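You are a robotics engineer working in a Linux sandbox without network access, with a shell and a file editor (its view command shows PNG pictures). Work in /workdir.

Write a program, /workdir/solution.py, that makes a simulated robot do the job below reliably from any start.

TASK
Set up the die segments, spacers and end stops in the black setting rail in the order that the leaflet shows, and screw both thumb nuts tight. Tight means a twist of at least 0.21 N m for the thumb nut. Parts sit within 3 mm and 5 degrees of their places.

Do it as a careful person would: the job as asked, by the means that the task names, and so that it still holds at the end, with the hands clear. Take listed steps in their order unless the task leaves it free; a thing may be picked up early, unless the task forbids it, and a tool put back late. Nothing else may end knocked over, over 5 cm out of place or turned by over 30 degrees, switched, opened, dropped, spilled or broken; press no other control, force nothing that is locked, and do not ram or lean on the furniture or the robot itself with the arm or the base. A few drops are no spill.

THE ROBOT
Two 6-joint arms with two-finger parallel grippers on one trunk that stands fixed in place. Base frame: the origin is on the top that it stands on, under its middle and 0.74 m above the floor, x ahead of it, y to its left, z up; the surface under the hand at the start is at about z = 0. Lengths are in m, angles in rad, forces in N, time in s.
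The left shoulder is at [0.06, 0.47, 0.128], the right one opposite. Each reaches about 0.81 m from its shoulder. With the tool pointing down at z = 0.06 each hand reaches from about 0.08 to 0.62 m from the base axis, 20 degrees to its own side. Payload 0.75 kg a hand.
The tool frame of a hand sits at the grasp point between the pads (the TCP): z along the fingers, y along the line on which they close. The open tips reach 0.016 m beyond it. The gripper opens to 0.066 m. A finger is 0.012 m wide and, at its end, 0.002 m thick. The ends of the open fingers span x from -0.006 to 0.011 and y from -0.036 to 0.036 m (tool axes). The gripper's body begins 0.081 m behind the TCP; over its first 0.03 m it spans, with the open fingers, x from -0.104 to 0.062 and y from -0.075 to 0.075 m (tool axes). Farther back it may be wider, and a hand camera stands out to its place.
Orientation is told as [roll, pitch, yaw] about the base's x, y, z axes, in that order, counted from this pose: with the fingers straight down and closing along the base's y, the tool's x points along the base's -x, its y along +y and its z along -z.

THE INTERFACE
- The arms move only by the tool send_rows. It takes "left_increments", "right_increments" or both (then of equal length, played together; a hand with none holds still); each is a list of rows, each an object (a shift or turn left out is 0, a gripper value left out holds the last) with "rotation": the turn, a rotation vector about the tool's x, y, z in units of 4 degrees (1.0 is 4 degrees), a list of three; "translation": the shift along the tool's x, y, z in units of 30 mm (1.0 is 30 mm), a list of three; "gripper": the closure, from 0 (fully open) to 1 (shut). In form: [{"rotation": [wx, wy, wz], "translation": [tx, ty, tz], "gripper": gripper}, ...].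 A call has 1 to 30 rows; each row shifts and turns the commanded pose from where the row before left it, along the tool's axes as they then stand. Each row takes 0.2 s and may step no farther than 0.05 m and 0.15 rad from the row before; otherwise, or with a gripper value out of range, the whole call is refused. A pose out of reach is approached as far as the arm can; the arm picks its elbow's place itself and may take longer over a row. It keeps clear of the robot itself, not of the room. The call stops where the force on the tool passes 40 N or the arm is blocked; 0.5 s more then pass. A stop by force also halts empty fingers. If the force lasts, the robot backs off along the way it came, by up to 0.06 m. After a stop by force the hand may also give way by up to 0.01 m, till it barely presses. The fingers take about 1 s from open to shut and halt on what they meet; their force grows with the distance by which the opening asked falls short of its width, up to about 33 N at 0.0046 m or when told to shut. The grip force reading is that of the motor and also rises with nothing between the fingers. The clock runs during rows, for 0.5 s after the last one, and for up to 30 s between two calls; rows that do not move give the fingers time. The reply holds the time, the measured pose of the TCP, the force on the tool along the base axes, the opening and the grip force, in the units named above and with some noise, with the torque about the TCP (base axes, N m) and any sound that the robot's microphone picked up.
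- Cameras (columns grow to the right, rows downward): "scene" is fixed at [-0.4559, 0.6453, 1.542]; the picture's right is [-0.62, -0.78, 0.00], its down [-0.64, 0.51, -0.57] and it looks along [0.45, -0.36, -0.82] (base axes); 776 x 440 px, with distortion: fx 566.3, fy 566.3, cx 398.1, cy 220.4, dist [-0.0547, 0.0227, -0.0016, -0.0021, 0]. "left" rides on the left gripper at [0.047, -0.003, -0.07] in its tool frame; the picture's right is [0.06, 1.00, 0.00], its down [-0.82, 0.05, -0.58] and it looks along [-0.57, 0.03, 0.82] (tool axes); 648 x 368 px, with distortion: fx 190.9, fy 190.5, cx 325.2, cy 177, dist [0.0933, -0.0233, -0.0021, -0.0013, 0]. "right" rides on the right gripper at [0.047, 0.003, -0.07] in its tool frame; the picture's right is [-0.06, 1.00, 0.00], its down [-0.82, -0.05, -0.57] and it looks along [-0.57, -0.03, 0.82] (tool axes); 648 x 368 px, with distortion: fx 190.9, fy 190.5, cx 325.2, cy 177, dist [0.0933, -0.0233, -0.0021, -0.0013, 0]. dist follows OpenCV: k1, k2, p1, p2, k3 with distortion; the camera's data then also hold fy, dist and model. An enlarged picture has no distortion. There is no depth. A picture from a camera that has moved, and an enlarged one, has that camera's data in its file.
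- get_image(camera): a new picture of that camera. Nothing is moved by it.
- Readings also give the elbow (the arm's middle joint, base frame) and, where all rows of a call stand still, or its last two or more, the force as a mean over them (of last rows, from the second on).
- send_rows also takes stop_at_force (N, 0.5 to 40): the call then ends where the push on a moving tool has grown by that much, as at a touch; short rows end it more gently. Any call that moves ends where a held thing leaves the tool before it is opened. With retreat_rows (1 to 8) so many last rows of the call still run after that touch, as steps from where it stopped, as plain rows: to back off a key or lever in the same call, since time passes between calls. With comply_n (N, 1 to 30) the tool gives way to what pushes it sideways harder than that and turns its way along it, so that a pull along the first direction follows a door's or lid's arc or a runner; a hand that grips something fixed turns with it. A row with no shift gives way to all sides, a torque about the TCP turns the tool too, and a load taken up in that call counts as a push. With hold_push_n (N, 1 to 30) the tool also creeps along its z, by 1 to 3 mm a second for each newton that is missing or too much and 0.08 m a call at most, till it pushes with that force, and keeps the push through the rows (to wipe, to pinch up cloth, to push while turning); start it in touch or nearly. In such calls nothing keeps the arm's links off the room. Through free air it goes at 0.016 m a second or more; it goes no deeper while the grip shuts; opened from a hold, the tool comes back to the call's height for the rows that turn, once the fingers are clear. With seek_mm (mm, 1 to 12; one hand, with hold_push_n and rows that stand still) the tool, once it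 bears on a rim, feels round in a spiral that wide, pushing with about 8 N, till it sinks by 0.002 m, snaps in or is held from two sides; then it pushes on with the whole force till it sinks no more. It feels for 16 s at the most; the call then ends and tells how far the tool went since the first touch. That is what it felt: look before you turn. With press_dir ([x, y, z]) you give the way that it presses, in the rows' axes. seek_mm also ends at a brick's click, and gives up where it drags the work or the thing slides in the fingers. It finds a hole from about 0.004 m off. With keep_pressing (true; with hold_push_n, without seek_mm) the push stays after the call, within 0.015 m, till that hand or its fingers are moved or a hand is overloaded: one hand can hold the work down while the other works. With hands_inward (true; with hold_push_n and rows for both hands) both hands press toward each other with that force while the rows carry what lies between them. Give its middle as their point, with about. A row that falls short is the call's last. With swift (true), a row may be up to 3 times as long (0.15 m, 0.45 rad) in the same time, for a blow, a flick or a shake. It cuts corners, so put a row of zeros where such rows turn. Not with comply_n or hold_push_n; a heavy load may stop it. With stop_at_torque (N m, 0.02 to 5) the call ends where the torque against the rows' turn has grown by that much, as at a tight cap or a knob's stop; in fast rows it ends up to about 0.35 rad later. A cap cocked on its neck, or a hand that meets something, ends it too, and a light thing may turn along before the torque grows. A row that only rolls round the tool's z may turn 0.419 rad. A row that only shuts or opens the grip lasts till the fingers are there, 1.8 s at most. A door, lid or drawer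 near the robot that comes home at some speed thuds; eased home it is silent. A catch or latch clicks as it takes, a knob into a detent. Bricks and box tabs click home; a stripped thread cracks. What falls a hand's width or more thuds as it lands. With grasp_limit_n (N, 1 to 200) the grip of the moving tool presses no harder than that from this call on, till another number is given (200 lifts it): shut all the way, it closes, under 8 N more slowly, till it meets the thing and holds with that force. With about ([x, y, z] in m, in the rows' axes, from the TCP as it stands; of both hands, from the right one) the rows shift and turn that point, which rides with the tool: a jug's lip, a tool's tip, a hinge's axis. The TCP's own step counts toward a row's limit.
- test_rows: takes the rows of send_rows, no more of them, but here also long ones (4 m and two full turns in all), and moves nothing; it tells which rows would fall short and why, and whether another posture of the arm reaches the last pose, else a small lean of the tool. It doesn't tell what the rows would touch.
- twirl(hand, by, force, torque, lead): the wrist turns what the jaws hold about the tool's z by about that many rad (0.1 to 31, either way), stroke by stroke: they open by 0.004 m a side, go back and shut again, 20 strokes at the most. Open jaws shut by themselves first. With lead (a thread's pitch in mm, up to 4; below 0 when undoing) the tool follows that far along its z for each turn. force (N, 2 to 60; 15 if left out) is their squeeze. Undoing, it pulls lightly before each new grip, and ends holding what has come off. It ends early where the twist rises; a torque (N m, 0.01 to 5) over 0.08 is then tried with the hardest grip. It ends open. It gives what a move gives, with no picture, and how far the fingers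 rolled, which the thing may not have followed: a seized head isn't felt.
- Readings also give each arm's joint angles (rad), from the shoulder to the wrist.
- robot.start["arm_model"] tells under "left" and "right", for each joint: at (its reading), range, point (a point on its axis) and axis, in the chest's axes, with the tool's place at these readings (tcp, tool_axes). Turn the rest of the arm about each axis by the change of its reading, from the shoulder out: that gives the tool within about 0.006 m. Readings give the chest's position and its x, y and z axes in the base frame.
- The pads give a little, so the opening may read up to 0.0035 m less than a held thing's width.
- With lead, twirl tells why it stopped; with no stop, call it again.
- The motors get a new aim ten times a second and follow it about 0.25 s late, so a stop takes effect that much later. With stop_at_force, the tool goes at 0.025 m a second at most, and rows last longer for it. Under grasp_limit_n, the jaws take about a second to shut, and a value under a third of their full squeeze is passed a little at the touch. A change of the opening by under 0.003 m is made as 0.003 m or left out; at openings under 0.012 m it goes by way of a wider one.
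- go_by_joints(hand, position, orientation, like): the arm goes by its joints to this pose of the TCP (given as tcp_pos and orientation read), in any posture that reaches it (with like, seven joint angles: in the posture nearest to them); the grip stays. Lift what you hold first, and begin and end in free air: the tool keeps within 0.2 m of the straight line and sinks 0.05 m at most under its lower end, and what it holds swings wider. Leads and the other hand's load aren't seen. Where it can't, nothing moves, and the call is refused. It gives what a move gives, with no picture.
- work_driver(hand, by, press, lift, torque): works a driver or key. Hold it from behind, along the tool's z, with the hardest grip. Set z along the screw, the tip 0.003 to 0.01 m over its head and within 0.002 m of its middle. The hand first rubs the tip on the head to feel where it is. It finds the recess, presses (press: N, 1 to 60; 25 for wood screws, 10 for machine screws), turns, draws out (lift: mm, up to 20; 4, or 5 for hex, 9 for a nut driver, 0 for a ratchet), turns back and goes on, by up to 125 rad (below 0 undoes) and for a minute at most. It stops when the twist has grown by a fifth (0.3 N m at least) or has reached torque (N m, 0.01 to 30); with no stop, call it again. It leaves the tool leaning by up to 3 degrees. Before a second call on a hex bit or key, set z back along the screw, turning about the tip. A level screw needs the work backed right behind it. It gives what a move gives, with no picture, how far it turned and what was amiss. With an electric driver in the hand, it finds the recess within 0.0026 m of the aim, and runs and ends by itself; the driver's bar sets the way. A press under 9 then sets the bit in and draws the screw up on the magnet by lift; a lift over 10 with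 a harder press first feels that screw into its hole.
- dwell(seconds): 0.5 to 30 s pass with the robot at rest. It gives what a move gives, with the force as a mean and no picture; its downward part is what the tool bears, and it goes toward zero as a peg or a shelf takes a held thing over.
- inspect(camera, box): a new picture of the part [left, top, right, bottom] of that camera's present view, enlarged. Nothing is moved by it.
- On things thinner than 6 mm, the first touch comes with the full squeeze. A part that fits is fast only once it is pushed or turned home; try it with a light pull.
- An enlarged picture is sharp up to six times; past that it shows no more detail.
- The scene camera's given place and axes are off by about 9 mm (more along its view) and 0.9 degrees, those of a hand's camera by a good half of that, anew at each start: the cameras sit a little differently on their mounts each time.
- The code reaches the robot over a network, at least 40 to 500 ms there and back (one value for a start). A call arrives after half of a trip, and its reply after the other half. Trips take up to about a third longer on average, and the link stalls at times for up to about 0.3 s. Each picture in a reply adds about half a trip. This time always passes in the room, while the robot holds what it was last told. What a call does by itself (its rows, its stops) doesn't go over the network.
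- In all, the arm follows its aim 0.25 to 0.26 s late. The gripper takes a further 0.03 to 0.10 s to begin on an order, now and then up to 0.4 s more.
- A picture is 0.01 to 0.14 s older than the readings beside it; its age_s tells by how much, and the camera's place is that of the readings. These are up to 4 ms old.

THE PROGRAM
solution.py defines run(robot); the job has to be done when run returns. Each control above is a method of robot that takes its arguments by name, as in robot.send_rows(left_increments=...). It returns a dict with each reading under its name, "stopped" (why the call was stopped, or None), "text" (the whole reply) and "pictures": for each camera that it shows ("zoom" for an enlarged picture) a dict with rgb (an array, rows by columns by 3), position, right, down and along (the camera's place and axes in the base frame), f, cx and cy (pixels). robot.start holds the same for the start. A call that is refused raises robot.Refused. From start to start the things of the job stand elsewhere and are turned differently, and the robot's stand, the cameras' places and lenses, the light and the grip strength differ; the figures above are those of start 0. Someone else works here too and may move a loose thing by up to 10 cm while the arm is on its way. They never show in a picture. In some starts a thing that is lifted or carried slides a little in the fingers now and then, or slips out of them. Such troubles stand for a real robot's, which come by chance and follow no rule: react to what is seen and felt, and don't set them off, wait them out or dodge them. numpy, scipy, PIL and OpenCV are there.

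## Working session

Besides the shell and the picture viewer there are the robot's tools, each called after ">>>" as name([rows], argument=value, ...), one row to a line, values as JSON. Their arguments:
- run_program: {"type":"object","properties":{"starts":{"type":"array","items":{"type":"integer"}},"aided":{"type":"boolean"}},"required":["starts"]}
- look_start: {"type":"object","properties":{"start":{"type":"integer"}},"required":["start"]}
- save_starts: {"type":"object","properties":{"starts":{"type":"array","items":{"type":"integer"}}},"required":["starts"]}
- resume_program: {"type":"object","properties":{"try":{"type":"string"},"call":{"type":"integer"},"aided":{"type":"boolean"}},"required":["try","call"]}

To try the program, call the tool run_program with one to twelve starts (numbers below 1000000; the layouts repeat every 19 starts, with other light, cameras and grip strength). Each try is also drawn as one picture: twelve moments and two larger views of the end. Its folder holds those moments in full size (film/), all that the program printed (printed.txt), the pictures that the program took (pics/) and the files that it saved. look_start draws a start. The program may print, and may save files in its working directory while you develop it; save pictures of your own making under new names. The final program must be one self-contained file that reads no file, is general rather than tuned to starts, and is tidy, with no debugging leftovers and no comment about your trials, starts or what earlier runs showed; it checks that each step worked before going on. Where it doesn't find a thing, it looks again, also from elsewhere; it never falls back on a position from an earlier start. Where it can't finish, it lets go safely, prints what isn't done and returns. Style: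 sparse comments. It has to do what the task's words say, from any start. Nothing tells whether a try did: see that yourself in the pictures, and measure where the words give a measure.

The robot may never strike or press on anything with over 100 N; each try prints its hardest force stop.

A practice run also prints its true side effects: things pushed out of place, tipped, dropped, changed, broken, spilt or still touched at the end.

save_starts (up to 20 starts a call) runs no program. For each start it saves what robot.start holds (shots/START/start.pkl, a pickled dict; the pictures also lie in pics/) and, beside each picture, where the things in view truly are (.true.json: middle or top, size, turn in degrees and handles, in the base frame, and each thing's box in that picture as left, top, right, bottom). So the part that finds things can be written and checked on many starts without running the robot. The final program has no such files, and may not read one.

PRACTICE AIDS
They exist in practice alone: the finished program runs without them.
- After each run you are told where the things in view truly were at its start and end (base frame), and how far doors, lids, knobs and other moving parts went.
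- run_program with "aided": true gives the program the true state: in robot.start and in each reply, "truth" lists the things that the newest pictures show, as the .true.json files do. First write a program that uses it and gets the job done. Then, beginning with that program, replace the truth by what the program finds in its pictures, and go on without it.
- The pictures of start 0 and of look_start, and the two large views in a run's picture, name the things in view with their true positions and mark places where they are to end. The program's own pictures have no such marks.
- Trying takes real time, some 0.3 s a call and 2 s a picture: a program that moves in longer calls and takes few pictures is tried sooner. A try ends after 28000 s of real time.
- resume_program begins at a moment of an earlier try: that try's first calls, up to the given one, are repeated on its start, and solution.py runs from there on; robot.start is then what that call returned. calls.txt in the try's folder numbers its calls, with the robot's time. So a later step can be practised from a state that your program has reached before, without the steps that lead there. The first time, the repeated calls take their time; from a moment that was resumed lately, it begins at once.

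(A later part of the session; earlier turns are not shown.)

View /workdir/runs/075_start576/film.png

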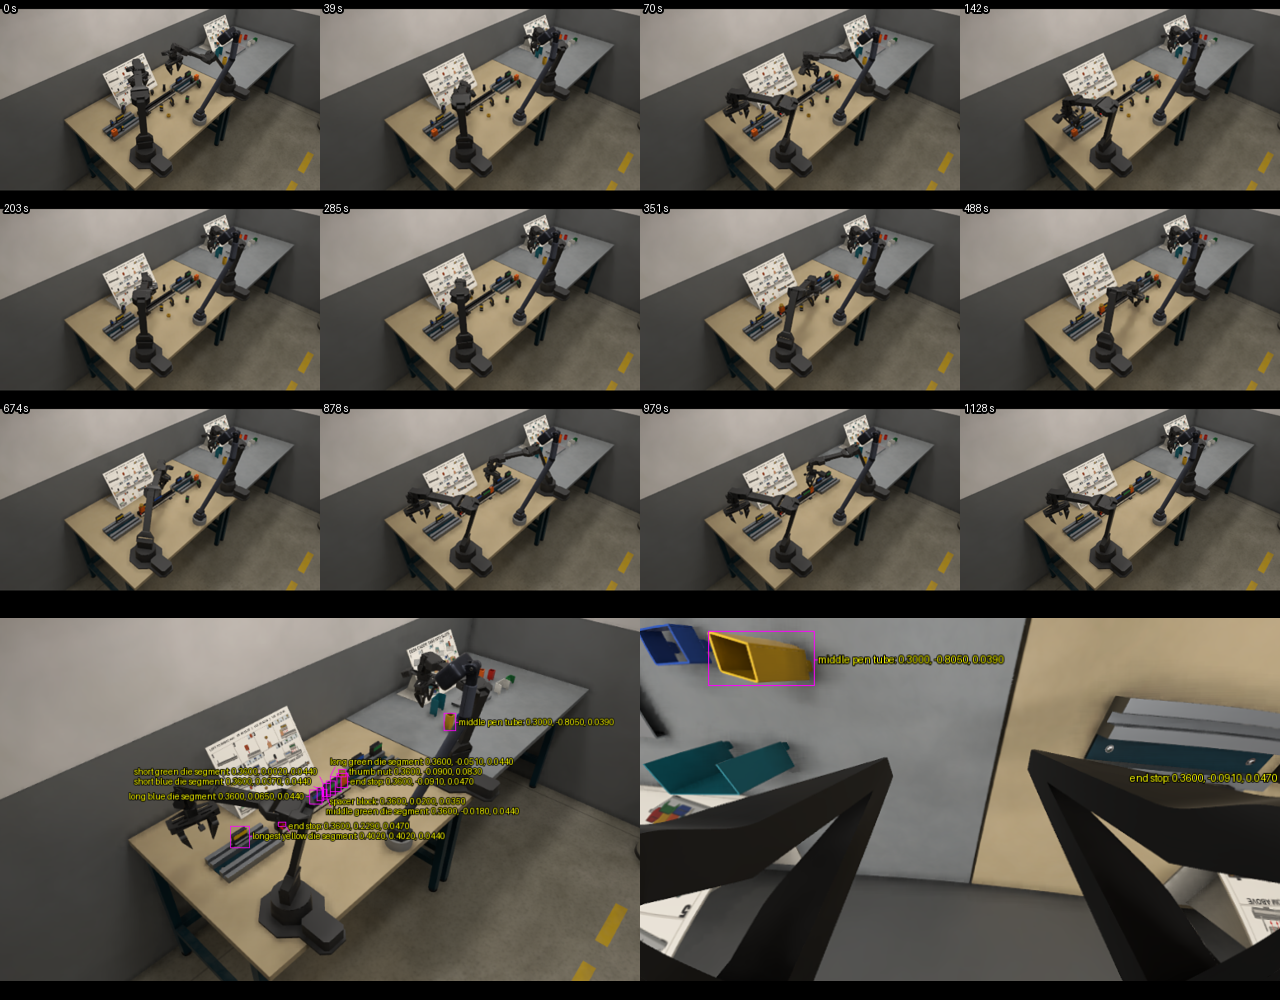

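```bash
cd /workdir; ls w/src; cat w/src/j_job.py
```

```text
a_geom.py
b_shapes.py
c_vision.py
d_find.py
e_arm.py
g_cal.py
h_plan.py
i_bench.py
j_job.py


# ---------------------------------------------------------------- the job

LEAFLET_ORDER = (("yellow", (40, 15, 25)), ("blue", (25, 40, 15)), ("green", (15, 25, 40)))
PLAY, SLOT_LEAD, JOINT_GAP, STUD_PLAY = 1.9, 5.0, 0.3, 0.8
THREAD_LENGTH, STROKE, TWIST_AIMED, TWIST_NEEDED = 8.0, 5.4, 0.38, 0.29


class Place:
    """Where a part belongs, by how much to its right it is aimed, and how much room it has on that side."""

    def __init__(self, shape, x, z, bias=0.0, room=np.inf):
        self.shape, self.T, self.bias, self.room = shape, pose((x, 0, z)), bias, room
        self.tight = shape is not NUT

    def error(self, part):
        """The part's offset from this place, and its angle to it."""
        flips = [pose(R=turn(z=yaw)) for yaw in (0, np.pi)]
        angle = np.arccos(min(part.T[2, 2], 1)) if self.shape is NUT else norm(rotvec(part.T @ flips)).min()
        return part.middle - at(self.T, self.shape.middle), angle

    def nearly_holds(self, part):
        offset, angle = self.error(part)
        return part.shape is self.shape and (np.abs(offset) < (12, 2.5, 2.5)).all() and angle < 4.5 * DEG

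    def holds(self, part):
        return self.nearly_holds(part) and -PLAY < self.error(part)[0][0] < min(self.room, PLAY)


def lay_out(order):
    """The places in the rail, in the order in which the leaflet fills them."""
    row = []
    for colour, lengths in order:
        row += [SPACER] * bool(row) + [DIES[colour, length] for length in lengths]
    lengths = np.array([np.ptp(shape.bounds[:, 0]) for shape in row])
    middles = STOP.bounds[1, 0] - STUD_X + np.cumsum(lengths + JOINT_GAP) - lengths / 2
    rooms = STUD_PLAY + JOINT_GAP * np.arange(len(row))[::-1]
    left, right = ([Place(STOP, x, 20), Place(NUT, x, 74)] for x in (-STUD_X, STUD_X))
    return left + [Place(shape, x, 13, 0.5 * room - 0.8, room) for shape, x, room in zip(row, middles, rooms)] + right


def holds(arm):
    least, most = (grip_width(arm.held.shape, inv(arm.held.T), span) for span in (5, 14))
    return least - 4.5 < arm.opening < most + 2.5


def upended(stop, view):
    """Whether an end stop's dark feet show on the face that is taken for its top."""
    spots = at(stop.T, lattice([-14, -12, 12, 14], [-3, 0, 3], [STOP.bounds[1, 2]]))
    spots = spots[view.sees(spots, [stop])]
    return look_up(paints(view.rgb, view.table)["dark"], view.project(spots)).sum() > max(0.6 * len(spots), 6)


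def round_nut(arm, nut, roll):
    """The tool pose that puts the wrist's axis on a nut's."""
    q = arm.cal.joints(pose(nut.T[:3, 3] + 20.5 * EZ, DOWN) @ inv(arm.cal.flange(arm.q)) @ arm.tool)
    return arm.cal.tool(np.r_[q[:5], roll])


def twist_firmly(arm):
    """Turns on in small steps with the full grip; gives the twist that was held over two steps."""
    arm.shut()
    twists, reached = [0.0], 0.0
    while len(twists) < 8 and reached < TWIST_AIMED and twists[-1] > reached - 0.12 and arm.opening > 25:
        arm.roll(0.035)
        twists.append(arm.twist if arm.opening > 25 else 0.0)
        reached = max(reached, np.mean(twists[-2:]))
    log('  twists', *twists[1:], 'opening', arm.opening)  #D
    return reached


class Job(Bench):
    def __init__(self, robot):
        self.places = lay_out(LEAFLET_ORDER)
        super().__init__(robot, Counter(place.shape for place in self.places))
        self.tried, self.scene = [], np.zeros(3)

    def refit(self, part, views, slack=(3, 3, 0.7, 0.01, 0.01, 0.1)):
        """Measures a part afresh; tells whether it is still about where it was."""
        fit = Fit(part.shape, part.T, views, self.known(part), slack, (4, 2, 1, 0.6))
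        log_fit('refit', fit, part, views, self.known(part))  #D
        if fit.support > (0.4 if part.shape.colour == "dark" else 0.56) and fit.count > 40:
            part.T = fit.T
            return True
        return False

    def lose(self, part):
        self.parts.remove(part)
        self.scene = part.middle
        raise Failed(f"the {part.shape.name} is not where it was")

    def measure_held(self, arm):
        """Finds how the part sits in the fingers."""
        shape = arm.held.shape
        if not holds(arm):
            raise Failed(f"the {shape.name} is not properly in the fingers")
        guess = Body(shape, arm.tool @ arm.held.T)
        view = arm.photo(guess.middle, 0.85 * shape.radius + 5)
        tool = arm.cal.tool(view.q)
        guess, pad, fits = Body(shape, tool @ arm.held.T), at(tool, PAD_DEPTH * EZ), []
        for slid, tilt in itertools.product((0, 13), (0, 0.7, -0.7, 1.4, -1.4)):
            steps = lattice(spread(-6, 6, 1.5), [0], spread(-7.5, 9, 1.5), [0], tilt + spread(-0.36, 0.36, 0.04), [0])
            moves = backed_off(tool, -slid) @ [nudge(np.eye(4), step, PAD_DEPTH * EZ) for step in steps] @ inv(tool)
            fits += [Fit(shape, T, [view], (), (3, 0.5, 3, 0.01, 0.1, 0.02), (2, 1.2, 0.7, 0.4), pad, tool[:3, :3])
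                     for T in [guess.T] + best_poses(guess, moves, [view], 3.0, 3)]
            fit = max(fits, key=lambda fit: fit.support + 0.03 * (fit is fits[0]))
            if fit.support > 0.55:
                break
        log_fit('held', fit, guess, [view], (), tool)  #D
        if fit.support < 0.44:
            raise Failed(f"the {shape.name} is not seen in the fingers")
        if shape is STOP and upended(fit, view):
            log('  UPENDED')  #D
            fit.T = fit.T @ pose((STOP.bounds[1, 2] + FOOT_HEIGHT) * EZ, turn(x=np.pi))
        arm.held = Body(shape, inv(tool) @ fit.T)

    def opening_for(self, part, grip):
        """The opening that leaves the fingers most room on both sides."""
        width, obstacles = grip_width(part.shape, grip), self.obstacles(part)
        return width + max((24, 18, 14, 10, 7, 5), key=lambda extra: min(
            clearances(at(part.T @ grip, hand_cloud(width + extra)), obstacles).min(), 0.7 * extra))

    def take_hold(self, arm, part, grip, seat):
        self.scene = part.middle
        self.tried.append(part.T @ grip)
        self.travel(arm, above(arm, backed_off(part.T @ grip, 32)))
        for gone in self.vanished([arm.photo()]):
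            self.scene = gone.middle
            raise Failed(f"the {gone.shape.name} was moved")
        arm.open(self.opening_for(part, grip))
        arm.glide(backed_off(part.T @ grip, 32), pace=20)
        if not self.refit(part, [arm.photo(part.middle, part.shape.radius + 4)]):
            self.lose(part)
        tool = part.T @ grip
        arm.settle(backed_off(tool, 28), 16 * EZ, 1.5, 4)
        arm.glide(tool, pace=8)
        miss = arm.settle(tool, PAD_DEPTH * EZ, 1.0, 1.5, 6)
        if norm(miss) > 4:
            raise Failed(f"the fingers did not get round the {part.shape.name}")
        arm.shut()
        log('  gripped', arm.opening, grip_width(part.shape, seat))  #D
        self.parts.remove(part)
        arm.held = Body(part.shape, inv(seat))
        if not holds(arm):
            arm.open(self.opening_for(part, grip))
            arm.held = None
            raise Failed(f"the fingers missed the {part.shape.name}")
        arm.friction.forget(0.006)

    def release(self, arm):
        """Opens the fingers where the part stands; gives the part."""
        part = Body(arm.held.shape, arm.tool @ arm.held.T)
        arm.open(self.opening_for(part, inv(arm.held.T)))
        arm.held = None
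        arm.friction.forget(0.006)
        self.parts.append(part)
        return part

    def step_back(self, arm, part):
        """Draws the hand off a part and checks how it stands."""
        arm.glide(backed_off(arm.tool, 32))
        if not self.refit(part, [arm.photo(part.middle, part.shape.radius + 4)], (3, 3, 1, 0.03, 0.03, 0.1)):
            self.lose(part)

    def carry(self, arm, route):
        """Takes the held part to just over its destination, planning anew if it slides in the fingers."""
        self.rise(arm)
        self.measure_held(arm)
        for _ in range(3):
            T, home = route.destination(arm)
            log('  to', T[:3, 3], T[:3, 2], home)  #D
            gate = pose(SLOT_LEAD * (home and arm.held.shape not in (STOP, NUT)) * EX) @ T
            gate[2, 3] = {STOP: STUD_TOP + 10, NUT: STUD_TOP + 14}.get(arm.held.shape, 86) if home else T[2, 3] + 16
            self.scene, seat = T[:3, 3], arm.held.T
            self.travel(arm, above(arm, gate @ inv(seat)))
            arm.glide(gate @ inv(seat), pace=16)
            self.measure_held(arm)
            if norm(apart(inv(arm.held.T), inv(seat)) / (3, 3, 3, 0.09, 0.09, 0.09)) < 1:
                break
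        self.steer(arm, gate, 1.5 if home else 3, 4)
        return T, home

    def steer(self, arm, T, across, height, tries=8, free=True):
        return arm.settle(T @ inv(arm.held.T), arm.held.T[:3, 3], across, height, tries, free)

    def set_down(self, arm, T):
        self.steer(arm, pose(4 * EZ) @ T, 3, 1.5)
        for depth in (1.5, 3, 4.5):
            arm.glide(pose(-depth * EZ) @ T @ inv(arm.held.T), pace=3, free=False)
            if (arm.tool @ arm.held.T - T)[2, 3] < 0.3:
                break
        log('  set down', apart(arm.tool @ arm.held.T, T) / [1, 1, 1, DEG, DEG, DEG])  #D
        part = self.release(arm)
        part.T = pose((part.middle - at(T, part.shape.middle)) * (1, 1, 0)) @ T
        self.step_back(arm, part)

    def enter(self, arm, mouth):
        """Dips the held part lightly into an opening; tells whether it went in."""
        self.steer(arm, pose(3 * EZ) @ mouth, 0.6 if arm.held.shape in (STOP, NUT) else 1.1, 1.8)
        aim = np.array([0, 0, -2.0])
        for attempt in range(7):
            arm.glide(pose(aim) @ mouth @ inv(arm.held.T), pace=2, free=False)
            offset = (arm.tool @ arm.held.T - mouth)[:3, 3]
            log('    dip', offset, aim, arm.force)  #D
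            if offset[2] < -4 or norm(offset[:2]) > 4.5:
                return norm(offset[:2]) < 4.5
            if attempt > 2 and offset[2] > -1.2 and norm(offset[:2]) < 1:
                break
            aim = np.r_[np.clip(aim - 0.6 * offset, -3, 3)[:2], offset[2] - 4 - min(attempt, 2) / 2]
        return False

    def slide_home(self, arm, home):
        """Slides the held part along the slot to its place and lets go."""
        lead = 0.0
        for attempt in range(6):
            arm.glide(pose(lead * EX) @ home @ inv(arm.held.T), pace=4, free=False)
            miss = (home - arm.tool @ arm.held.T)[:3, 3]
            log('    settle', miss, lead)  #D
            if -1 < miss[0] < 0.7 and (miss[2] > -1.5 or attempt):
                break
            lead = np.clip(lead + 0.4 * miss[0], -3, 3)
        part = self.release(arm)
        part.T = pose(-miss[0] * EX) @ home
        self.step_back(arm, part)
        log('  PLACED', part.shape.name, part.middle - at(home, part.shape.middle))  #D

    def ease_down(self, arm, home):
        """Lowers an end stop past the dies' tops and the end of the stud's thread, rubbing it free if it catches."""
        def lower(offset, pace):
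            arm.glide(pose(offset) @ home @ inv(arm.held.T), pace=pace, free=False)
            log('    pass', np.array(offset), (arm.tool @ arm.held.T - home)[:3, 3], arm.force)  #D
            return (arm.tool @ arm.held.T - home)[2, 3]

        height = lower((0.2, 0, 48), 4)
        for attempt in range(24):
            aim = height - 6.5
            height = lower((0.2, 0, aim), 4)
            if height < 37:
                return
            if height > aim + 3.5:
                height = lower(turn(z=2.4 * attempt) @ (3, 0, height - 2.3), 1)
        raise Failed("the end stop catches on its way down the stud")

    def insert(self, arm, home):
        """Lowers the held part into the rail's slot or over a stud."""
        shape = arm.held.shape
        on_stud = shape in (STOP, NUT)
        to_stud_top = (STUD_TOP - home[2, 3] - FOOT_HEIGHT * (shape is STOP)) * EZ
        mouth = pose(to_stud_top if on_stud else (SLOT_LEAD, 0, 15)) @ home
        inward = unit((arm.base - home[:3, 3]) * (1, 1, 0))
        ring = sorted(circle(1.3, 0, 7) + circle(2.2, 0, 9), key=lambda probe: norm(probe - 0.6 * inward))
        for probe in [0.5 * inward] + ring[:11] if on_stud else np.outer([0, 0, -1.8, 1.8, 0, -3.5, 3.5], EY):
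            arm.glide(pose(probe + 6 * EZ) @ mouth @ inv(arm.held.T))
            if self.enter(arm, pose(probe) @ mouth):
                break
            arm.glide(pose(12 * EZ) @ mouth @ inv(arm.held.T))
            self.measure_held(arm)
        else:
            raise Failed(f"the {shape.name} does not go in")
        if not on_stud:
            # The slot tells better than the camera where the foot is.
            aside = (arm.tool @ arm.held.T)[1, 3]
            arm.held.T = inv(arm.tool) @ pose((np.clip(aside, -1, 1) - aside) * EY) @ arm.tool @ arm.held.T
            arm.glide(pose((3, 0, 1)) @ home @ inv(arm.held.T), pace=6, free=False)
            return self.slide_home(arm, home)
        if shape is STOP:
            self.ease_down(arm, home)
        rest = pose(THREAD_LENGTH * EZ if shape is NUT else 1.5 * STUD_PLAY * EX) @ home
        miss = self.steer(arm, pose(-EZ) @ rest, 3, 2.5, 4, False)
        if norm(miss[:2]) > 6 or (mouth - arm.tool @ arm.held.T)[2, 3] < 6:
            raise Failed(f"the {shape.name} is not on its stud")
        part = self.release(arm)
        part.T = rest
        self.step_back(arm, part)
        log('  PLACED', shape.name, part.T[:3, 3] - rest[:3, 3])  #D

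    def nut_height(self, arm, nut):
        view = arm.photo(nut.middle, 24)
        T = best_poses(nut, np.array([pose(z * EZ) for z in spread(-6, 6, 0.5)]), [view], 3.0)[0]
        fit = Fit(NUT, T, [view], (), (1, 1, 3, 0.02, 0.02, 0.01), (2, 1, 0.5))
        log_fit('nut', fit, nut, [view], ())  #D
        if fit.support < 0.45:
            self.lose(nut)
        return fit.T[2, 3]

    def surround(self, arm, nut, roll, across):
        """Centres the open fingers on a nut that is on its stud, and measures its height."""
        arm.open(44)
        arm.roll(roll - arm.q[5])
        axis = (inv(arm.tool) @ arm.cal.flange(arm.q))[:3, 3]
        if norm(arm.settle(round_nut(arm, nut, roll), axis, across, 1.6)) > 4:
            raise Failed("the fingers did not get round the thumb nut")
        nut.T = pose((*nut.T[:2, 3], self.nut_height(arm, nut)))

    def tighten(self, place, nut):
        """Runs a nut down its stud with a light grip, then twists it tight with a firm one."""
        self.scene, nut.T = nut.middle, pose((place.T[0, 3], 0, nut.T[2, 3]))
        arm = self.nearest_arm(nut)
        self.travel(arm, above(arm, round_nut(arm, nut, -STROKE / 2)))
        for _ in range(16):
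            self.surround(arm, nut, -STROKE / 2, 1.3)
            left = nut.T[2, 3] - place.T[2, 3]
            squeeze, pace = (14, 0.4) if left > 2.2 else (22, 0.19)
            arm.shut(squeeze)
            stopped = arm.roll(STROKE, pace, stop_at_torque=0.15)
            log('  stroke', left, stopped, arm.q[5], arm.twist, arm.opening)  #D
            twists = [0.0]
            while left < (2.5 if stopped else 0.5) and len(twists) < 6 and max(twists) < TWIST_AIMED:
                self.surround(arm, nut, arm.q[5] - np.pi * (arm.q[5] > 1), 0.8)
                twists.append(twist_firmly(arm))
            if max(twists) > TWIST_NEEDED:
                print(f"The thumb nut holds a twist of {max(twists):.2f} N m.")
                place.tight = True
                arm.open(44)
                return self.step_back(arm, nut)
        raise Failed("the thumb nut does not come tight")

    def worth_trying(self, arm, opening, tool, *onward):
        attempts = sum(norm(apart(tool, old) / (8, 8, 8, 0.3, 0.3, 0.3)) < 1 for old in self.tried)
        return attempts < 2 and arm.allows([above(arm, tool), tool, *onward], opening)

    def move(self, part, place, pickings=Route.pickings, due=True):
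        """Takes a part one step on, to its place or to a spot for regripping; tells whether it could be gripped."""
        route = Route(self.arms, part.shape, pose(place.bias * EX) @ place.T, self.obstacles(part), due)
        for arm, grip, seat in itertools.islice(pickings(route, part.T), 60):
            if self.worth_trying(arm, self.opening_for(part, grip), part.T @ grip):
                break
        else:
            return False
        log('  picking', *DEV['pick'])  #D
        self.take_hold(arm, part, grip, seat)
        if part.shape not in (STOP, NUT) and place.nearly_holds(part) and abs(grip[1, 1]) > 0.9:
            arm.held.T = inv(arm.tool) @ part.T
            self.slide_home(arm, pose((place.bias - place.error(part)[0][0]) * EX) @ part.T)
        else:
            T, home = self.carry(arm, route)
            (self.insert if home else self.set_down)(arm, T)
        return True

    def clear_round(self, part):
        """Sets aside the nearest of the later parts that crowd this one; tells whether there was one."""
        skin = at(part.T, part.shape.cloud)
        others = {other: later for later in self.unfinished() for other in self.loose_parts(later) if other is not part}
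        gaps = {other: other.distance(skin).min() for other in others}
        crowding = [other for other in sorted(gaps, key=gaps.get) if gaps[other] < 50]
        return any(self.move(other, others[other], due=False) for other in crowding)

    def drag_free(self, part):
        """Drags a part that cannot be gripped towards free room."""
        arm, self.scene = self.nearest_arm(part), part.middle
        for tool, way in drags(arm, part, self.obstacles(part)):
            if self.worth_trying(arm, 8, tool, pose(way) @ tool):
                break
        else:
            raise Failed(f"the {part.shape.name} cannot be reached")
        log('  DRAG', arm.side, tool[:3, 3], tool[:3, 2], way)  #D
        self.tried.append(tool)
        self.travel(arm, above(arm, tool))
        arm.open(8)
        arm.glide(pose(12 * EZ) @ tool)
        arm.settle(pose(5 * EZ) @ tool, 16 * EZ, 1.5, 2)
        arm.wipe(way)
        self.parts.remove(part)
        self.look_again()

    def fill(self, place):
        part = min(self.loose_parts(place), key=lambda part: (norm(place.error(part)[0]) > 25, part.middle[0]))
        log('FILL', place.shape.name, place.T[:3, 3], 'from', part.middle, 'up', part.T[:3, 2])  #D
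        offset, angle = place.error(part)
        if part.shape is NUT and norm(offset[:2]) < 3 and offset[2] < THREAD_LENGTH + 3 and angle < 0.3:
            self.tighten(place, part)
        elif not (self.move(part, place) or self.clear_round(part) or self.move(part, place, Route.cramped_pickings)):
            self.drag_free(part)

    def put_aside(self, arm):
        self.rise(arm)
        spot = min(free_spots(self.arms, self.obstacles()), key=lambda spot: abs(norm(spot - arm.base) - 380))
        tool = arm.eased(pose(spot + 60 * EZ, arm.tool[:3, :3]))
        self.travel(arm, above(arm, tool))
        points = at(tool, np.r_[hand_cloud(FULL_OPENING), at(arm.held.T, arm.held.shape.cloud)])
        with suppress(Failed):
            arm.glide(pose((2 - points[:, 2].min()) * EZ) @ tool, pace=5, free=False, stop_at_force=25)

    def empty_hands(self):
        """Puts down on the table whatever is still held after a mishap, or lets go of it if it is stuck."""
        for arm in self.arms:
            arm.friction = Friction()
            if arm.held and arm.opening > 6:
                succeeds(partial(self.put_aside, arm), 3)
            if arm.held:
                arm.held, self.scene = None, arm.tool[:3, 3]
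                arm.open()
            elif arm.opening < 40:
                arm.open(arm.opening + 12)
            self.rise(arm)

    def look_again(self):
        self.search(self.look_round(np.r_[self.scene[:2], 30]))
        if self.missing():
            self.search(self.survey())

    def audit(self):
        """Measures all that stands in the rail afresh."""
        views = [view for x in (-125, -42, 42, 125) for view in self.look_round(np.array([x, 0, 55.0]), 1)]
        together_or_singly = [views[1::2]] + [[view] for view in views[1::2]]
        for part in [part for part in self.parts if any(place.holds(part) for place in self.places)]:
            if not any(self.refit(part, some, (2, 1, 1, 0.03, 0.03, 0.03)) for some in together_or_singly):
                self.lose(part)
        log('  AUDIT', np.array([min((place.error(part)[0][0] for part in self.parts if part.shape is place.shape), key=abs) for place in self.places]))  #D

    def unfinished(self):
        return [place for place in self.places if not (place.tight and any(map(place.holds, self.parts)))]

    def loose_parts(self, place):
        return [part for part in self.parts if part.shape is place.shape
                and not any(other.nearly_holds(part) for other in self.places if other is not place)]

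    def work(self):
        """Fills the places in turn, with an audit before the row is closed and one at the end."""
        troubled, audited, fewest, patience = False, False, np.inf, 1
        while patience > 0:
            checkpoint(self)  #D
            due = self.unfinished()
            if len(due) < fewest:
                fewest, patience, self.tried = len(due), 30, []
            patience -= 1
            try:
                if troubled:
                    self.empty_hands()
                    self.look_again()
                    troubled = False
                elif due in ([], self.places[-2:]) and not audited:
                    self.audit()
                    audited = True
                elif not due:
                    return
                elif self.loose_parts(due[0]):
                    audited = False
                    self.fill(due[0])
                else:
                    print(f"Looking again: the {due[0].shape.name} has not been found")
                    self.search(self.survey(), 6)
                    patience -= 9
            except MISHAPS as trouble:
                log('TROUBLE', trouble)  #D
                print(f"Looking again: {trouble}")
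                troubled = True
        raise Failed("no more headway is made")

    def wind_up(self):
        self.empty_hands()
        for arm in self.arms:
            self.park(arm)


def succeeds(step, attempts):
    for _ in range(attempts):
        try:
            step()
            return True
        except MISHAPS as trouble:
            log('TROUBLE', trouble)  #D
            print(f"Broken off: {trouble}")
    return False


def run(robot):
    cv2.setNumThreads(1)
    job = Job(robot)
    if succeeds(job.explore, 3):
        succeeds(job.work, 1)
        succeeds(job.wind_up, 3)
    for place in job.unfinished():
        print(f"Not done: item {job.places.index(place) + 1} of {len(job.places)}, the {place.shape.name}")
    if not job.unfinished():
        print("All parts are in their places and both thumb nuts are tight.")
```

```bash
cd /workdir; ls runs/075_start576/pics | tail -24; cat w/extra_ease.py; cat w/mk.sh; cat w/src/e_arm.py
```

```text
713_zoom.json
713_zoom.png
723_zoom.json
723_zoom.png
735_zoom.json
735_zoom.png
743_zoom.json
743_zoom.png
747_left.json
747_left.png
748_zoom.json
748_zoom.png
750_left.json
750_left.png
751_zoom.json
751_zoom.png
753_left.json
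753_left.png
754_zoom.json
754_zoom.png
756_left.json
756_left.png
757_zoom.json
757_zoom.png
def run(robot):
    DEV.update(robot=robot,on=True); cv2.setNumThreads(1)
    try:
        job=undump(RESUME); DEV['n']=int(RESUME[-7:-3])
        for a in job.arms: a.note(robot.start)
        real=Job.ease_down
        def ease(self,arm,home):
            for b in circle(1.6,0,8)+circle(0.8,0,5):
                n=DEV['n']
                try: real(self,arm,pose(b)@home); log('TRY',np.array(b),'calls',DEV['n']-n)
                except Failed as e: log('TRY',np.array(b),'FAILED',e)
                arm.glide(pose(56*EZ)@home@inv(arm.held.T),pace=4,free=False); self.measure_held(arm)
            real(self,arm,home)
        Job.ease_down=ease
        job.fill(job.unfinished()[0])
    except Exception:
        log(traceback.format_exc())
    print('\n'*3000)
#!/bin/bash
# usage: mk.sh [steps] [resume checkpoint]
cd /workdir; cat w/src/*.py w/dev.py > solution.py
echo "STEPS=${1:-60}" >> solution.py
if [ -n "$2" ]; then echo "RESUME='/workdir/$2'" >> solution.py; else echo "RESUME=None" >> solution.py; fi
[ -f w/extra.py ] && cat w/extra.py >> solution.py
python3 -c "import solution"
# ---------------------------------------------------------------- the arms

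UPPER_ARM, FOREARM, HAND = np.array([59.55, 0, 300]), 300.0, 199.7
DOWN = np.diag([-1.0, 1, -1])
JOINT_LOW = np.array([-2.0, -1.5, 0.52, -1.5, 0.3, -2.85])
JOINT_HIGH = np.array([2.0, 1.18, 2.9, 1.5, 2.12, 2.85])
FULL_OPENING = 66.0
UPPER_LINK = Shape("upper arm").box((-30, 30), (-45, 45), (0, 300)).box((-30, 90), (-45, 45), (260, 335))
LOWER_LINK = Shape("forearm").box((-30, 30), (-40, 40), (0, 320))
PALM = Shape("palm").box((-40, 40), (-78, 78), (-125, -60)).box((-108, 35), (-35, 35), (-220, -100))
HAND_BOUNDS = Shape("hand").box((-110, 68), (-78, 78), (-220, -78)).box((0, 68), (-28, 28), (-80, -56))


def chain(q):
    """Frames of the upper arm, forearm and flange, from the shoulder."""
    upper = pose(R=rot(q[0] * EZ) @ rot(q[1] * EY))
    lower = upper @ pose(UPPER_ARM, rot(q[2] * EY))
    wrist = lower @ pose(FOREARM * EZ, rot(q[3] * EZ) @ rot(q[4] * EY) @ rot(q[5] * EZ))
    return upper, lower, wrist @ pose(HAND * EZ)


def unchain(T):
    """Joint angles for flange poses; out of reach, the elbow comes out straight."""
    wrist = T[..., :3, 3] - HAND * T[..., :3, 2]
    upper, span = norm(UPPER_ARM), norm(wrist)
    heading, lean = np.arctan2(wrist[..., 1], wrist[..., 0]), np.arccos(wrist[..., 2] / span)
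    back, ahead = np.arccos(np.clip([(upper ** 2 + span ** 2 - FOREARM ** 2) / (2 * upper * span),
                                     (FOREARM ** 2 + span ** 2 - upper ** 2) / (2 * FOREARM * span)], -1, 1))
    shoulder = lean - back - np.arctan2(UPPER_ARM[0], UPPER_ARM[2])
    M = Rotation.from_euler("ZY", np.stack([heading, lean + ahead], -1)).inv().as_matrix() @ T[..., :3, :3]
    return np.stack([heading, shoulder, lean + ahead - shoulder, np.arctan2(M[..., 1, 2], M[..., 0, 2]),
                     np.arccos(np.clip(M[..., 2, 2], -1, 1)), np.arctan2(M[..., 2, 1], -M[..., 2, 0])], -1)


def bent(q, least):
    """The joint angles with the wrist drawn in until the elbow is bent that far: stretched out, it would lock."""
    return q + max(least - q[2], 0) * np.array([0, -0.5, 1, 0, -0.5, 0])


def arc(start, goal, pace=40.0, detour=(0, 0, 0)):
    """Joint angles on a way round the arm's base that does not wind up the wrist."""
    ends = []
    for q in (start, goal):
        T = pose(R=rot(-q[0] * EZ)) @ chain(q)[2]
        ends.append(np.r_[T[:3, 3], T[:3, 2], q[0], q[5]])

    def between(share):
        state = ends[0] + share * (ends[1] - ends[0])
        z = unit(state[3:6])
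        x = unit(np.cross(EY, z))
        place = state[:3] + np.multiply(detour, 1 - (2 * share - 1) ** 4)
        q = unchain(pose(R=rot(state[6] * EZ)) @ pose(place, np.c_[x, np.cross(z, x), z]))
        q = bent(q, min(start[2], goal[2], 0.8))
        return np.r_[q[:4], min(q[4], JOINT_HIGH[4]), state[7]]

    knots = [chain(between(share))[2] for share in np.linspace(0, 1, 21)]
    steps = np.array([apart(b, a) for a, b in zip(knots, knots[1:])])
    rows = np.r_[0, np.maximum(norm(steps[:, :3]) / pace, norm(steps[:, 3:]) / 0.125).cumsum() + 1e-6]
    speeds = np.r_[0.4, np.ones(int(rows[-1])), 0.5, 0.15]
    shares = np.interp(speeds.cumsum() / speeds.sum(), rows / rows[-1], np.linspace(0, 1, 21))
    return [between(share) for share in shares]


def row(start, step):
    shift, spin = step.reshape(2, 3) @ start[:3, :3]
    return {"translation": (shift / 30).tolist(), "rotation": (spin / (4 * DEG)).tolist()}


class Calibration:
    """Where an arm truly is: base pose, joint offsets, wrist sag, camera mount and fingers."""

    SLACK = np.r_[[40] * 3, 0.007, 0.007, 0.1, 0.01, 0.007, 0.007, 0.05, 0.05, 0.02,
                  [6] * 3, [0.01] * 3, 0.002, 0.002, [0.5] * 3]

    def __init__(self, base, mount):
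        self.base0, self.mount0 = base, mount
        self.camera_in_tool = mount
        self.sightings = []
        self._adopt(np.zeros(len(self.SLACK)))

    def _adopt(self, x):
        self.x = x
        self.base = nudge(self.base0, x[:6], self.base0[:3, 3])
        self.mount = nudge(self.mount0, x[12:18], self.mount0[:3, 3])

    def rebase(self, base):
        self.base0 = base
        self._adopt(self.x)

    def _bend(self, q):
        slope = q[1] + q[2]
        roll = np.sin(slope) * np.sin(q[3]) * np.sin(q[4])
        pitch = np.sin(slope) * np.cos(q[3]) * np.cos(q[4]) + np.cos(slope) * np.sin(q[4])
        return self.x[6:12] + (0, 0, 0, self.x[18] * roll, self.x[19] * pitch, 0)

    def _stretch(self, upper, lower):
        return pose(self.x[20] * upper[:3, 2] + self.x[21] * lower[:3, 2] + self.x[22] * upper[:3, 1])

    def flange(self, q):
        upper, lower, flange = chain(q + self._bend(q))
        return self.base @ self._stretch(upper, lower) @ flange

    def camera(self, q):
        return self.flange(q) @ self.mount

    def tool(self, q):
        return self.camera(q) @ inv(self.camera_in_tool)

    def joints(self, tool):
        flange = inv(self.base) @ tool @ self.camera_in_tool @ inv(self.mount)
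        q = unchain(inv(self._stretch(*chain(unchain(flange))[:2])) @ flange)
        return q - self._bend(q - self.x[6:12])

    def add(self, view, fit):
        floor = np.diag([0.25 ** 2] * 3 + [0.001 ** 2] * 3)
        covariance = np.linalg.inv(fit.information + 1e-6 * np.eye(6)) + floor
        self.sightings.append((view.q, inv(fit.T) @ view.T, np.linalg.cholesky(np.linalg.inv(covariance)).T))

    def solve(self):
        qs, seen, weights = map(np.array, zip(*self.sightings))

        def misses(scaled):
            self._adopt(scaled * self.SLACK)
            cameras = np.array([self.camera(q) for q in qs])
            turns = rotvec(cameras[:, :3, :3] @ seen[:, :3, :3].transpose(0, 2, 1))
            errors = (weights @ np.c_[cameras[:, :3, 3] - seen[:, :3, 3], turns][..., None])[..., 0]
            return np.r_[(errors / (1 + (errors ** 2).sum(1, keepdims=True) / 25) ** 0.25).ravel(), scaled]

        best = least_squares(misses, self.x / self.SLACK, method="lm", ftol=1e-4).x
        return norm(misses(best)[:-len(best)].reshape(-1, 6))

    def prune(self):
        """Drops the sightings that disagree with the rest; tells whether enough remain."""
        while len(self.sightings) >= 7:
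            misses = self.solve()
            if misses.max() < 4.5:
                return True
            del self.sightings[misses.argmax()]
        return False


class Friction:
    """Learns by how much each joint's command has to lead it, either way."""

    def __init__(self):
        self.trim = np.zeros((6, 2))
        self.doubt = np.tile(np.diag([0.004 ** 2, 0.003 ** 2]), (6, 1, 1))

    def lead(self, q, way):
        load = max(5.1 * np.sin(q[1] + 0.2) + 3.5 * np.sin(q[1] + q[2]), 0)
        middle = np.array([0, 0.002 - 0.0018 * load, 0, 0, 0, 0]) + self.trim[:, 0]
        half = np.array([0.0025, 0.006 + 0.0018 * load, 0.01, 0.004, 0.004, 0.003]) + self.trim[:, 1]
        return middle + way * np.maximum(half, 0.001)

    def forget(self, middle, half=0.0):
        self.doubt = self.doubt + np.diag([middle ** 2, half ** 2])

    def learn(self, way, shortfall):
        for j in np.flatnonzero(np.abs(way) > 0.9):
            terms = np.array([1, way[j]])
            gain = self.doubt[j] @ terms / (terms @ self.doubt[j] @ terms + 0.0025 ** 2)
            self.trim[j] = np.clip(self.trim[j] + gain * shortfall[j], (-0.035, -0.012), (0.035, 0.015))
            self.doubt[j] -= np.outer(gain, terms @ self.doubt[j])


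class Arm:
    def __init__(self, robot, side):
        self.robot, self.side = robot, side
        self.sign = 1 if side == "left" else -1
        start = robot.start
        self.shoulder = pose(1000 * np.add(start["chest position"], start["arm_model"][side]["point"][1]))
        self.other = self.park = self.held = None
        self.friction = Friction()
        self.note(start)
        self.command, self.adrift = self.read, False
        self.lens, self.table = start["pictures"][side], np.full(3, 128.0)
        self.cal = Calibration(self.shoulder, inv(self.read) @ View(self.lens).read)

    def note(self, reply):
        side = self.side
        if side + "_tcp_pos" in reply:
            self.read = pose(1000 * np.array(reply[side + "_tcp_pos"]), turn(*reply[side + "_orientation"]) @ DOWN)
            self.q = unchain(inv(self.shoulder) @ self.read)
            self.posture, self.opening = reply[side + "_joint angles"], 1000 * reply[side + "_gripper_width"]
            self.force = np.array(reply[side + "_wrist_force"])  #D
            self.twist = -self.read[:3, 2] @ reply[side + "_moment"]

    def call(self, control, **arguments):
        try:
            reply = getattr(self.robot, control)(**arguments)
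        except self.robot.Refused as refusal:
            self.command, self.adrift = self.read, True
            raise Failed(f"{control} was refused: {refusal}") from None
        self.note(reply)
        self.other.note(reply)
        log_call(self, control, arguments, reply)  #D
        return reply

    @property
    def tool(self):
        return self.cal.tool(self.q)

    @property
    def base(self):
        return self.cal.base[:3, 3]

    def at_base(self, shape):
        return Body(shape, pose(self.base * (1, 1, 0)))

    def strain(self, tools):
        """How awkward the tool poses are for the arm; infinite where it would be at a limit."""
        cal = self.cal
        q = unchain(inv(cal.base) @ tools @ cal.camera_in_tool @ inv(cal.mount)) - cal.x[6:12]
        cost = 2.5 * np.maximum(1 - q[..., 2], 0) + 2 * np.maximum(0.6 - q[..., 4], 0) + 0.4 * np.abs(q[..., 3])
        return np.where(((q > JOINT_LOW) & (q < JOINT_HIGH)).all(-1), cost + 0.02 * q[..., 5] ** 2, np.inf)

    def eased(self, tool):
        """The tool pose, leaning outward as far as the arm needs to reach it."""
        axis = unit(np.cross(tool[:3, 3] - self.base, EZ))
        while (q := self.cal.joints(tool))[2] < 0.65 or q[4] > 2.1 and tool[2, 2] < -0.5:
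            tool = nudge(tool, np.r_[np.cross(axis, EZ), 0.02 * axis * (tool[2, 2] < -0.5)], tool[:3, 3])
        return tool

    def bodies(self):
        upper, lower, _ = chain(self.q)
        return [Body(UPPER_LINK, self.cal.base @ upper), Body(LOWER_LINK, self.cal.base @ lower),
                Body(PALM, self.tool), Body(make_fingers(round(self.opening)), self.tool, 3)]

    def send(self, rows, **options):
        """Plays rows; tells whether the torque stopped them. After a stop they count from the measured pose."""
        for i in range(0, len(rows), 30):
            reply = self.call("send_rows", **{self.side + "_increments": rows[i:i + 30]}, **options)
            stopped = reply["stopped"] or ("out of reach" if "out of reach" in reply["text"] else None)
            if stopped:
                self.command, self.adrift = self.read, True
                self.friction.trim[:, 0] = 0
                self.friction.forget(0.006)
                if "stop_at_torque" in options and "torque" in stopped:
                    return True
                raise Failed(f"the {self.side} arm: {stopped}")
        return False

    def anchor(self):
        """States the commanded pose outright, since a stop leaves it known only roughly."""
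        command = self.command
        angles = Rotation.from_matrix(command[:3, :3] @ DOWN).as_euler("xyz")
        with suppress(Failed):
            reply = self.call("go_by_joints", hand=self.side, position=(command[:3, 3] / 1000).tolist(),
                              orientation=angles.tolist(), like=self.posture)
            self.adrift = bool(reply["stopped"])
            command = self.read if self.adrift else command
        self.command = command
        log('  ANCHOR', self.side, self.adrift, apart(self.command, self.read) / [1, 1, 1, DEG, DEG, DEG])  #D

    def play(self, commands, rest=0, opening=None, **options):
        """Sends the arm through these joint angles; slowly after a stop and where it is nearly stretched."""
        rows = []
        for q in commands:
            goal = self.shoulder @ chain(bent(q, 0.47))[2]
            step, elbow = apart(goal, self.command), unchain(inv(self.shoulder) @ self.command)[2]
            flex = abs(q[2] - elbow) / max(min(q[2], elbow) - 0.2, 0.2)
            count = int(max(norm(step[:3]) / (12 if self.adrift else 48), norm(step[3:]) / 0.145, flex / 0.22)) + 1
            for _ in range(count):
                rows.append(row(self.command, step / count))
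                self.command = nudge(self.command, step / count, self.command[:3, 3])
            self.command = goal
        if opening is not None:
            rows = rows or [{}]
            rows[0]["gripper"] = float(np.clip(1 - opening / FULL_OPENING, 0, 1))
        self.send(rows + [{"translation": [0, 0, 0]}] * rest, **options)

    def allows(self, tools, opening):
        """Whether the robot would let the hand through these poses, and a little nearer to its base."""
        inward = (self.base - np.array(tools)[:, :3, 3]) * (1, 1, 0)
        if norm(inward).min() > 190:
            return True
        if abs(self.opening - opening) > 3:
            self.open(opening)
        goals = [self.cal.joints(pose(5 * unit(way)) @ tool) for way, tool in zip(inward, tools)]
        path = [self.command] + [self.shoulder @ chain(q)[2] for q in arc(self.q, goals[0])[::4] + goals]
        rows = [row(start, apart(end, start)) for start, end in zip(path, path[1:])]
        return "would fall short" not in self.call("test_rows", **{self.side + "_increments": rows})["text"]

    def open(self, opening=FULL_OPENING):
        self.play([], opening=opening)

    def shut(self, force=200):
        self.play([], 1, opening=0, grasp_limit_n=force)

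    def roll(self, angle, pace=0.4, **options):
        count = int(abs(angle) / pace) + 1
        self.command = self.command @ pose(R=turn(z=angle))
        return self.send([{"rotation": [0, 0, float(angle / count / (4 * DEG))]}] * count, **options)

    def follow(self, path, rest=0, free=True, **options):
        """Moves along joint goals, leading each joint by its friction."""
        commands, last = [], self.q
        for q in path:
            way = np.clip((q - last) / 0.0015, -1, 1)
            commands.append(q + self.friction.lead(q, way))
            last = q
        travelled = min(np.abs(last - self.q).max(), 1)
        self.friction.forget(0.0007 + 0.003 * travelled, 0.0005 + 0.002 * travelled)
        self.play(commands, rest, **options)
        if free:
            self.friction.learn(way, last - self.q)

    def swing(self, goal, detour=(0, 0, 0)):
        if self.held:
            self.follow(arc(self.q, goal, 28, detour), 1)
        else:
            if self.adrift:
                self.anchor()
            self.follow(arc(self.q, goal, 40, detour), 1, opening=FULL_OPENING)

    def glide(self, *tools, pace=12.0, free=True, **options):
        """Moves the tool in straight lines."""
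        path = []
        for start, end in zip((self.tool, *tools), tools):
            step = apart(end, start)
            count = int(max(norm(step[:3]) / pace, norm(step[3:]) / 0.08)) + 1
            path += [self.cal.joints(nudge(start, step * (i + 1) / count, start[:3, 3])) for i in range(count)]
        self.follow(path, int(len(path) > 1), free, **options)

    def wipe(self, way):
        """Sinks until the fingertips press lightly, and slides them along the way."""
        self.glide(*[self.tool] * 5, pose(way) @ self.tool, pace=3, free=False,
                   hold_push_n=4, press_dir=(-self.command[2, :3]).tolist())
        self.command, self.adrift = self.read, True

    def settle(self, tool, point, across, height, tries=8, free=True):
        """Corrects until a point that rides with the tool is where the pose puts it; gives the miss."""
        for attempt in range(tries + 1):
            now = self.tool
            miss = at(tool, point) - at(now, point)
            log('    settle', miss, rotvec(tool @ inv(now)) / DEG, (self.cal.joints(tool) - self.q) * 1000, self.force)  #D
            near = max(norm(miss[:2]) / across, abs(miss[2]) / height) < 1 + 0.1 * attempt
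            if attempt == tries or near and norm(rotvec(tool @ inv(now))) < 1.2 * DEG:
                return miss
            self.glide(tool, free=free)

    def photo(self, target=None, radius=50.0):
        """A picture of the hand's camera, enlarged round the target if there is one."""
        if target is None:
            view = View(self.call("get_image", camera=self.side)["pictures"][self.side])
            self.table = view.table_colour(self.table)
        else:
            lens = self.lens
            local = at(inv(self.cal.camera(self.q)), target + radius * sphere(30))
            flat = np.clip(local[:, :2] / np.maximum(local[:, 2:], 10), (-1.5, -1), (1.5, 1))
            flat *= 1 + np.polyval([lens["dist"][1], lens["dist"][0], 0], (flat ** 2).sum(1))[:, None]
            uv, size = flat * lens["f"] + (lens["cx"], lens["cy"]), np.array(lens["rgb"].shape[1::-1])
            low = np.clip(uv.min(0), 0, size - 40)
            box = [int(v) for v in (*low, *np.clip(uv.max(0), low + 40, size))]
            view = View(self.call("inspect", camera=self.side, box=box)["pictures"]["zoom"])
        view.q = unchain(inv(self.shoulder) @ view.read @ inv(self.cal.mount0))
        view.table = self.table
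        self.register(view)
        log_view(self, view)  #D
        return view

    def register(self, view):
        view.T = self.cal.camera(view.q)
        view.screens = [Body(make_fingers(round(self.opening)), self.cal.tool(view.q), 1.0),
                        Body(UPPER_LINK, self.cal.base @ chain(view.q)[0]), *self.other.bodies()]

    def find_fingers(self, views):
        """Measures where the camera sits relative to the open fingers."""
        fingers = make_fingers(FULL_OPENING)
        for view in views:
            view.T, view.screens = self.cal.mount0, []
        shifts = np.array([pose(p) for p in lattice(*[spread(-16, 16, 1.6)] * 2, spread(-15, 15, 3))])
        guesses = best_poses(Body(fingers, pose(4 * EX)), shifts, views, 3.0, 3)
        fit = max((Fit(fingers, T, views, (), [10] * 3 + [0.01] * 3, (3, 1.5, 0.7, 0.4)) for T in guesses),
                  key=lambda fit: fit.support)
        self.cal.camera_in_tool = inv(fit.T) @ self.cal.mount0
        return fit.support
```

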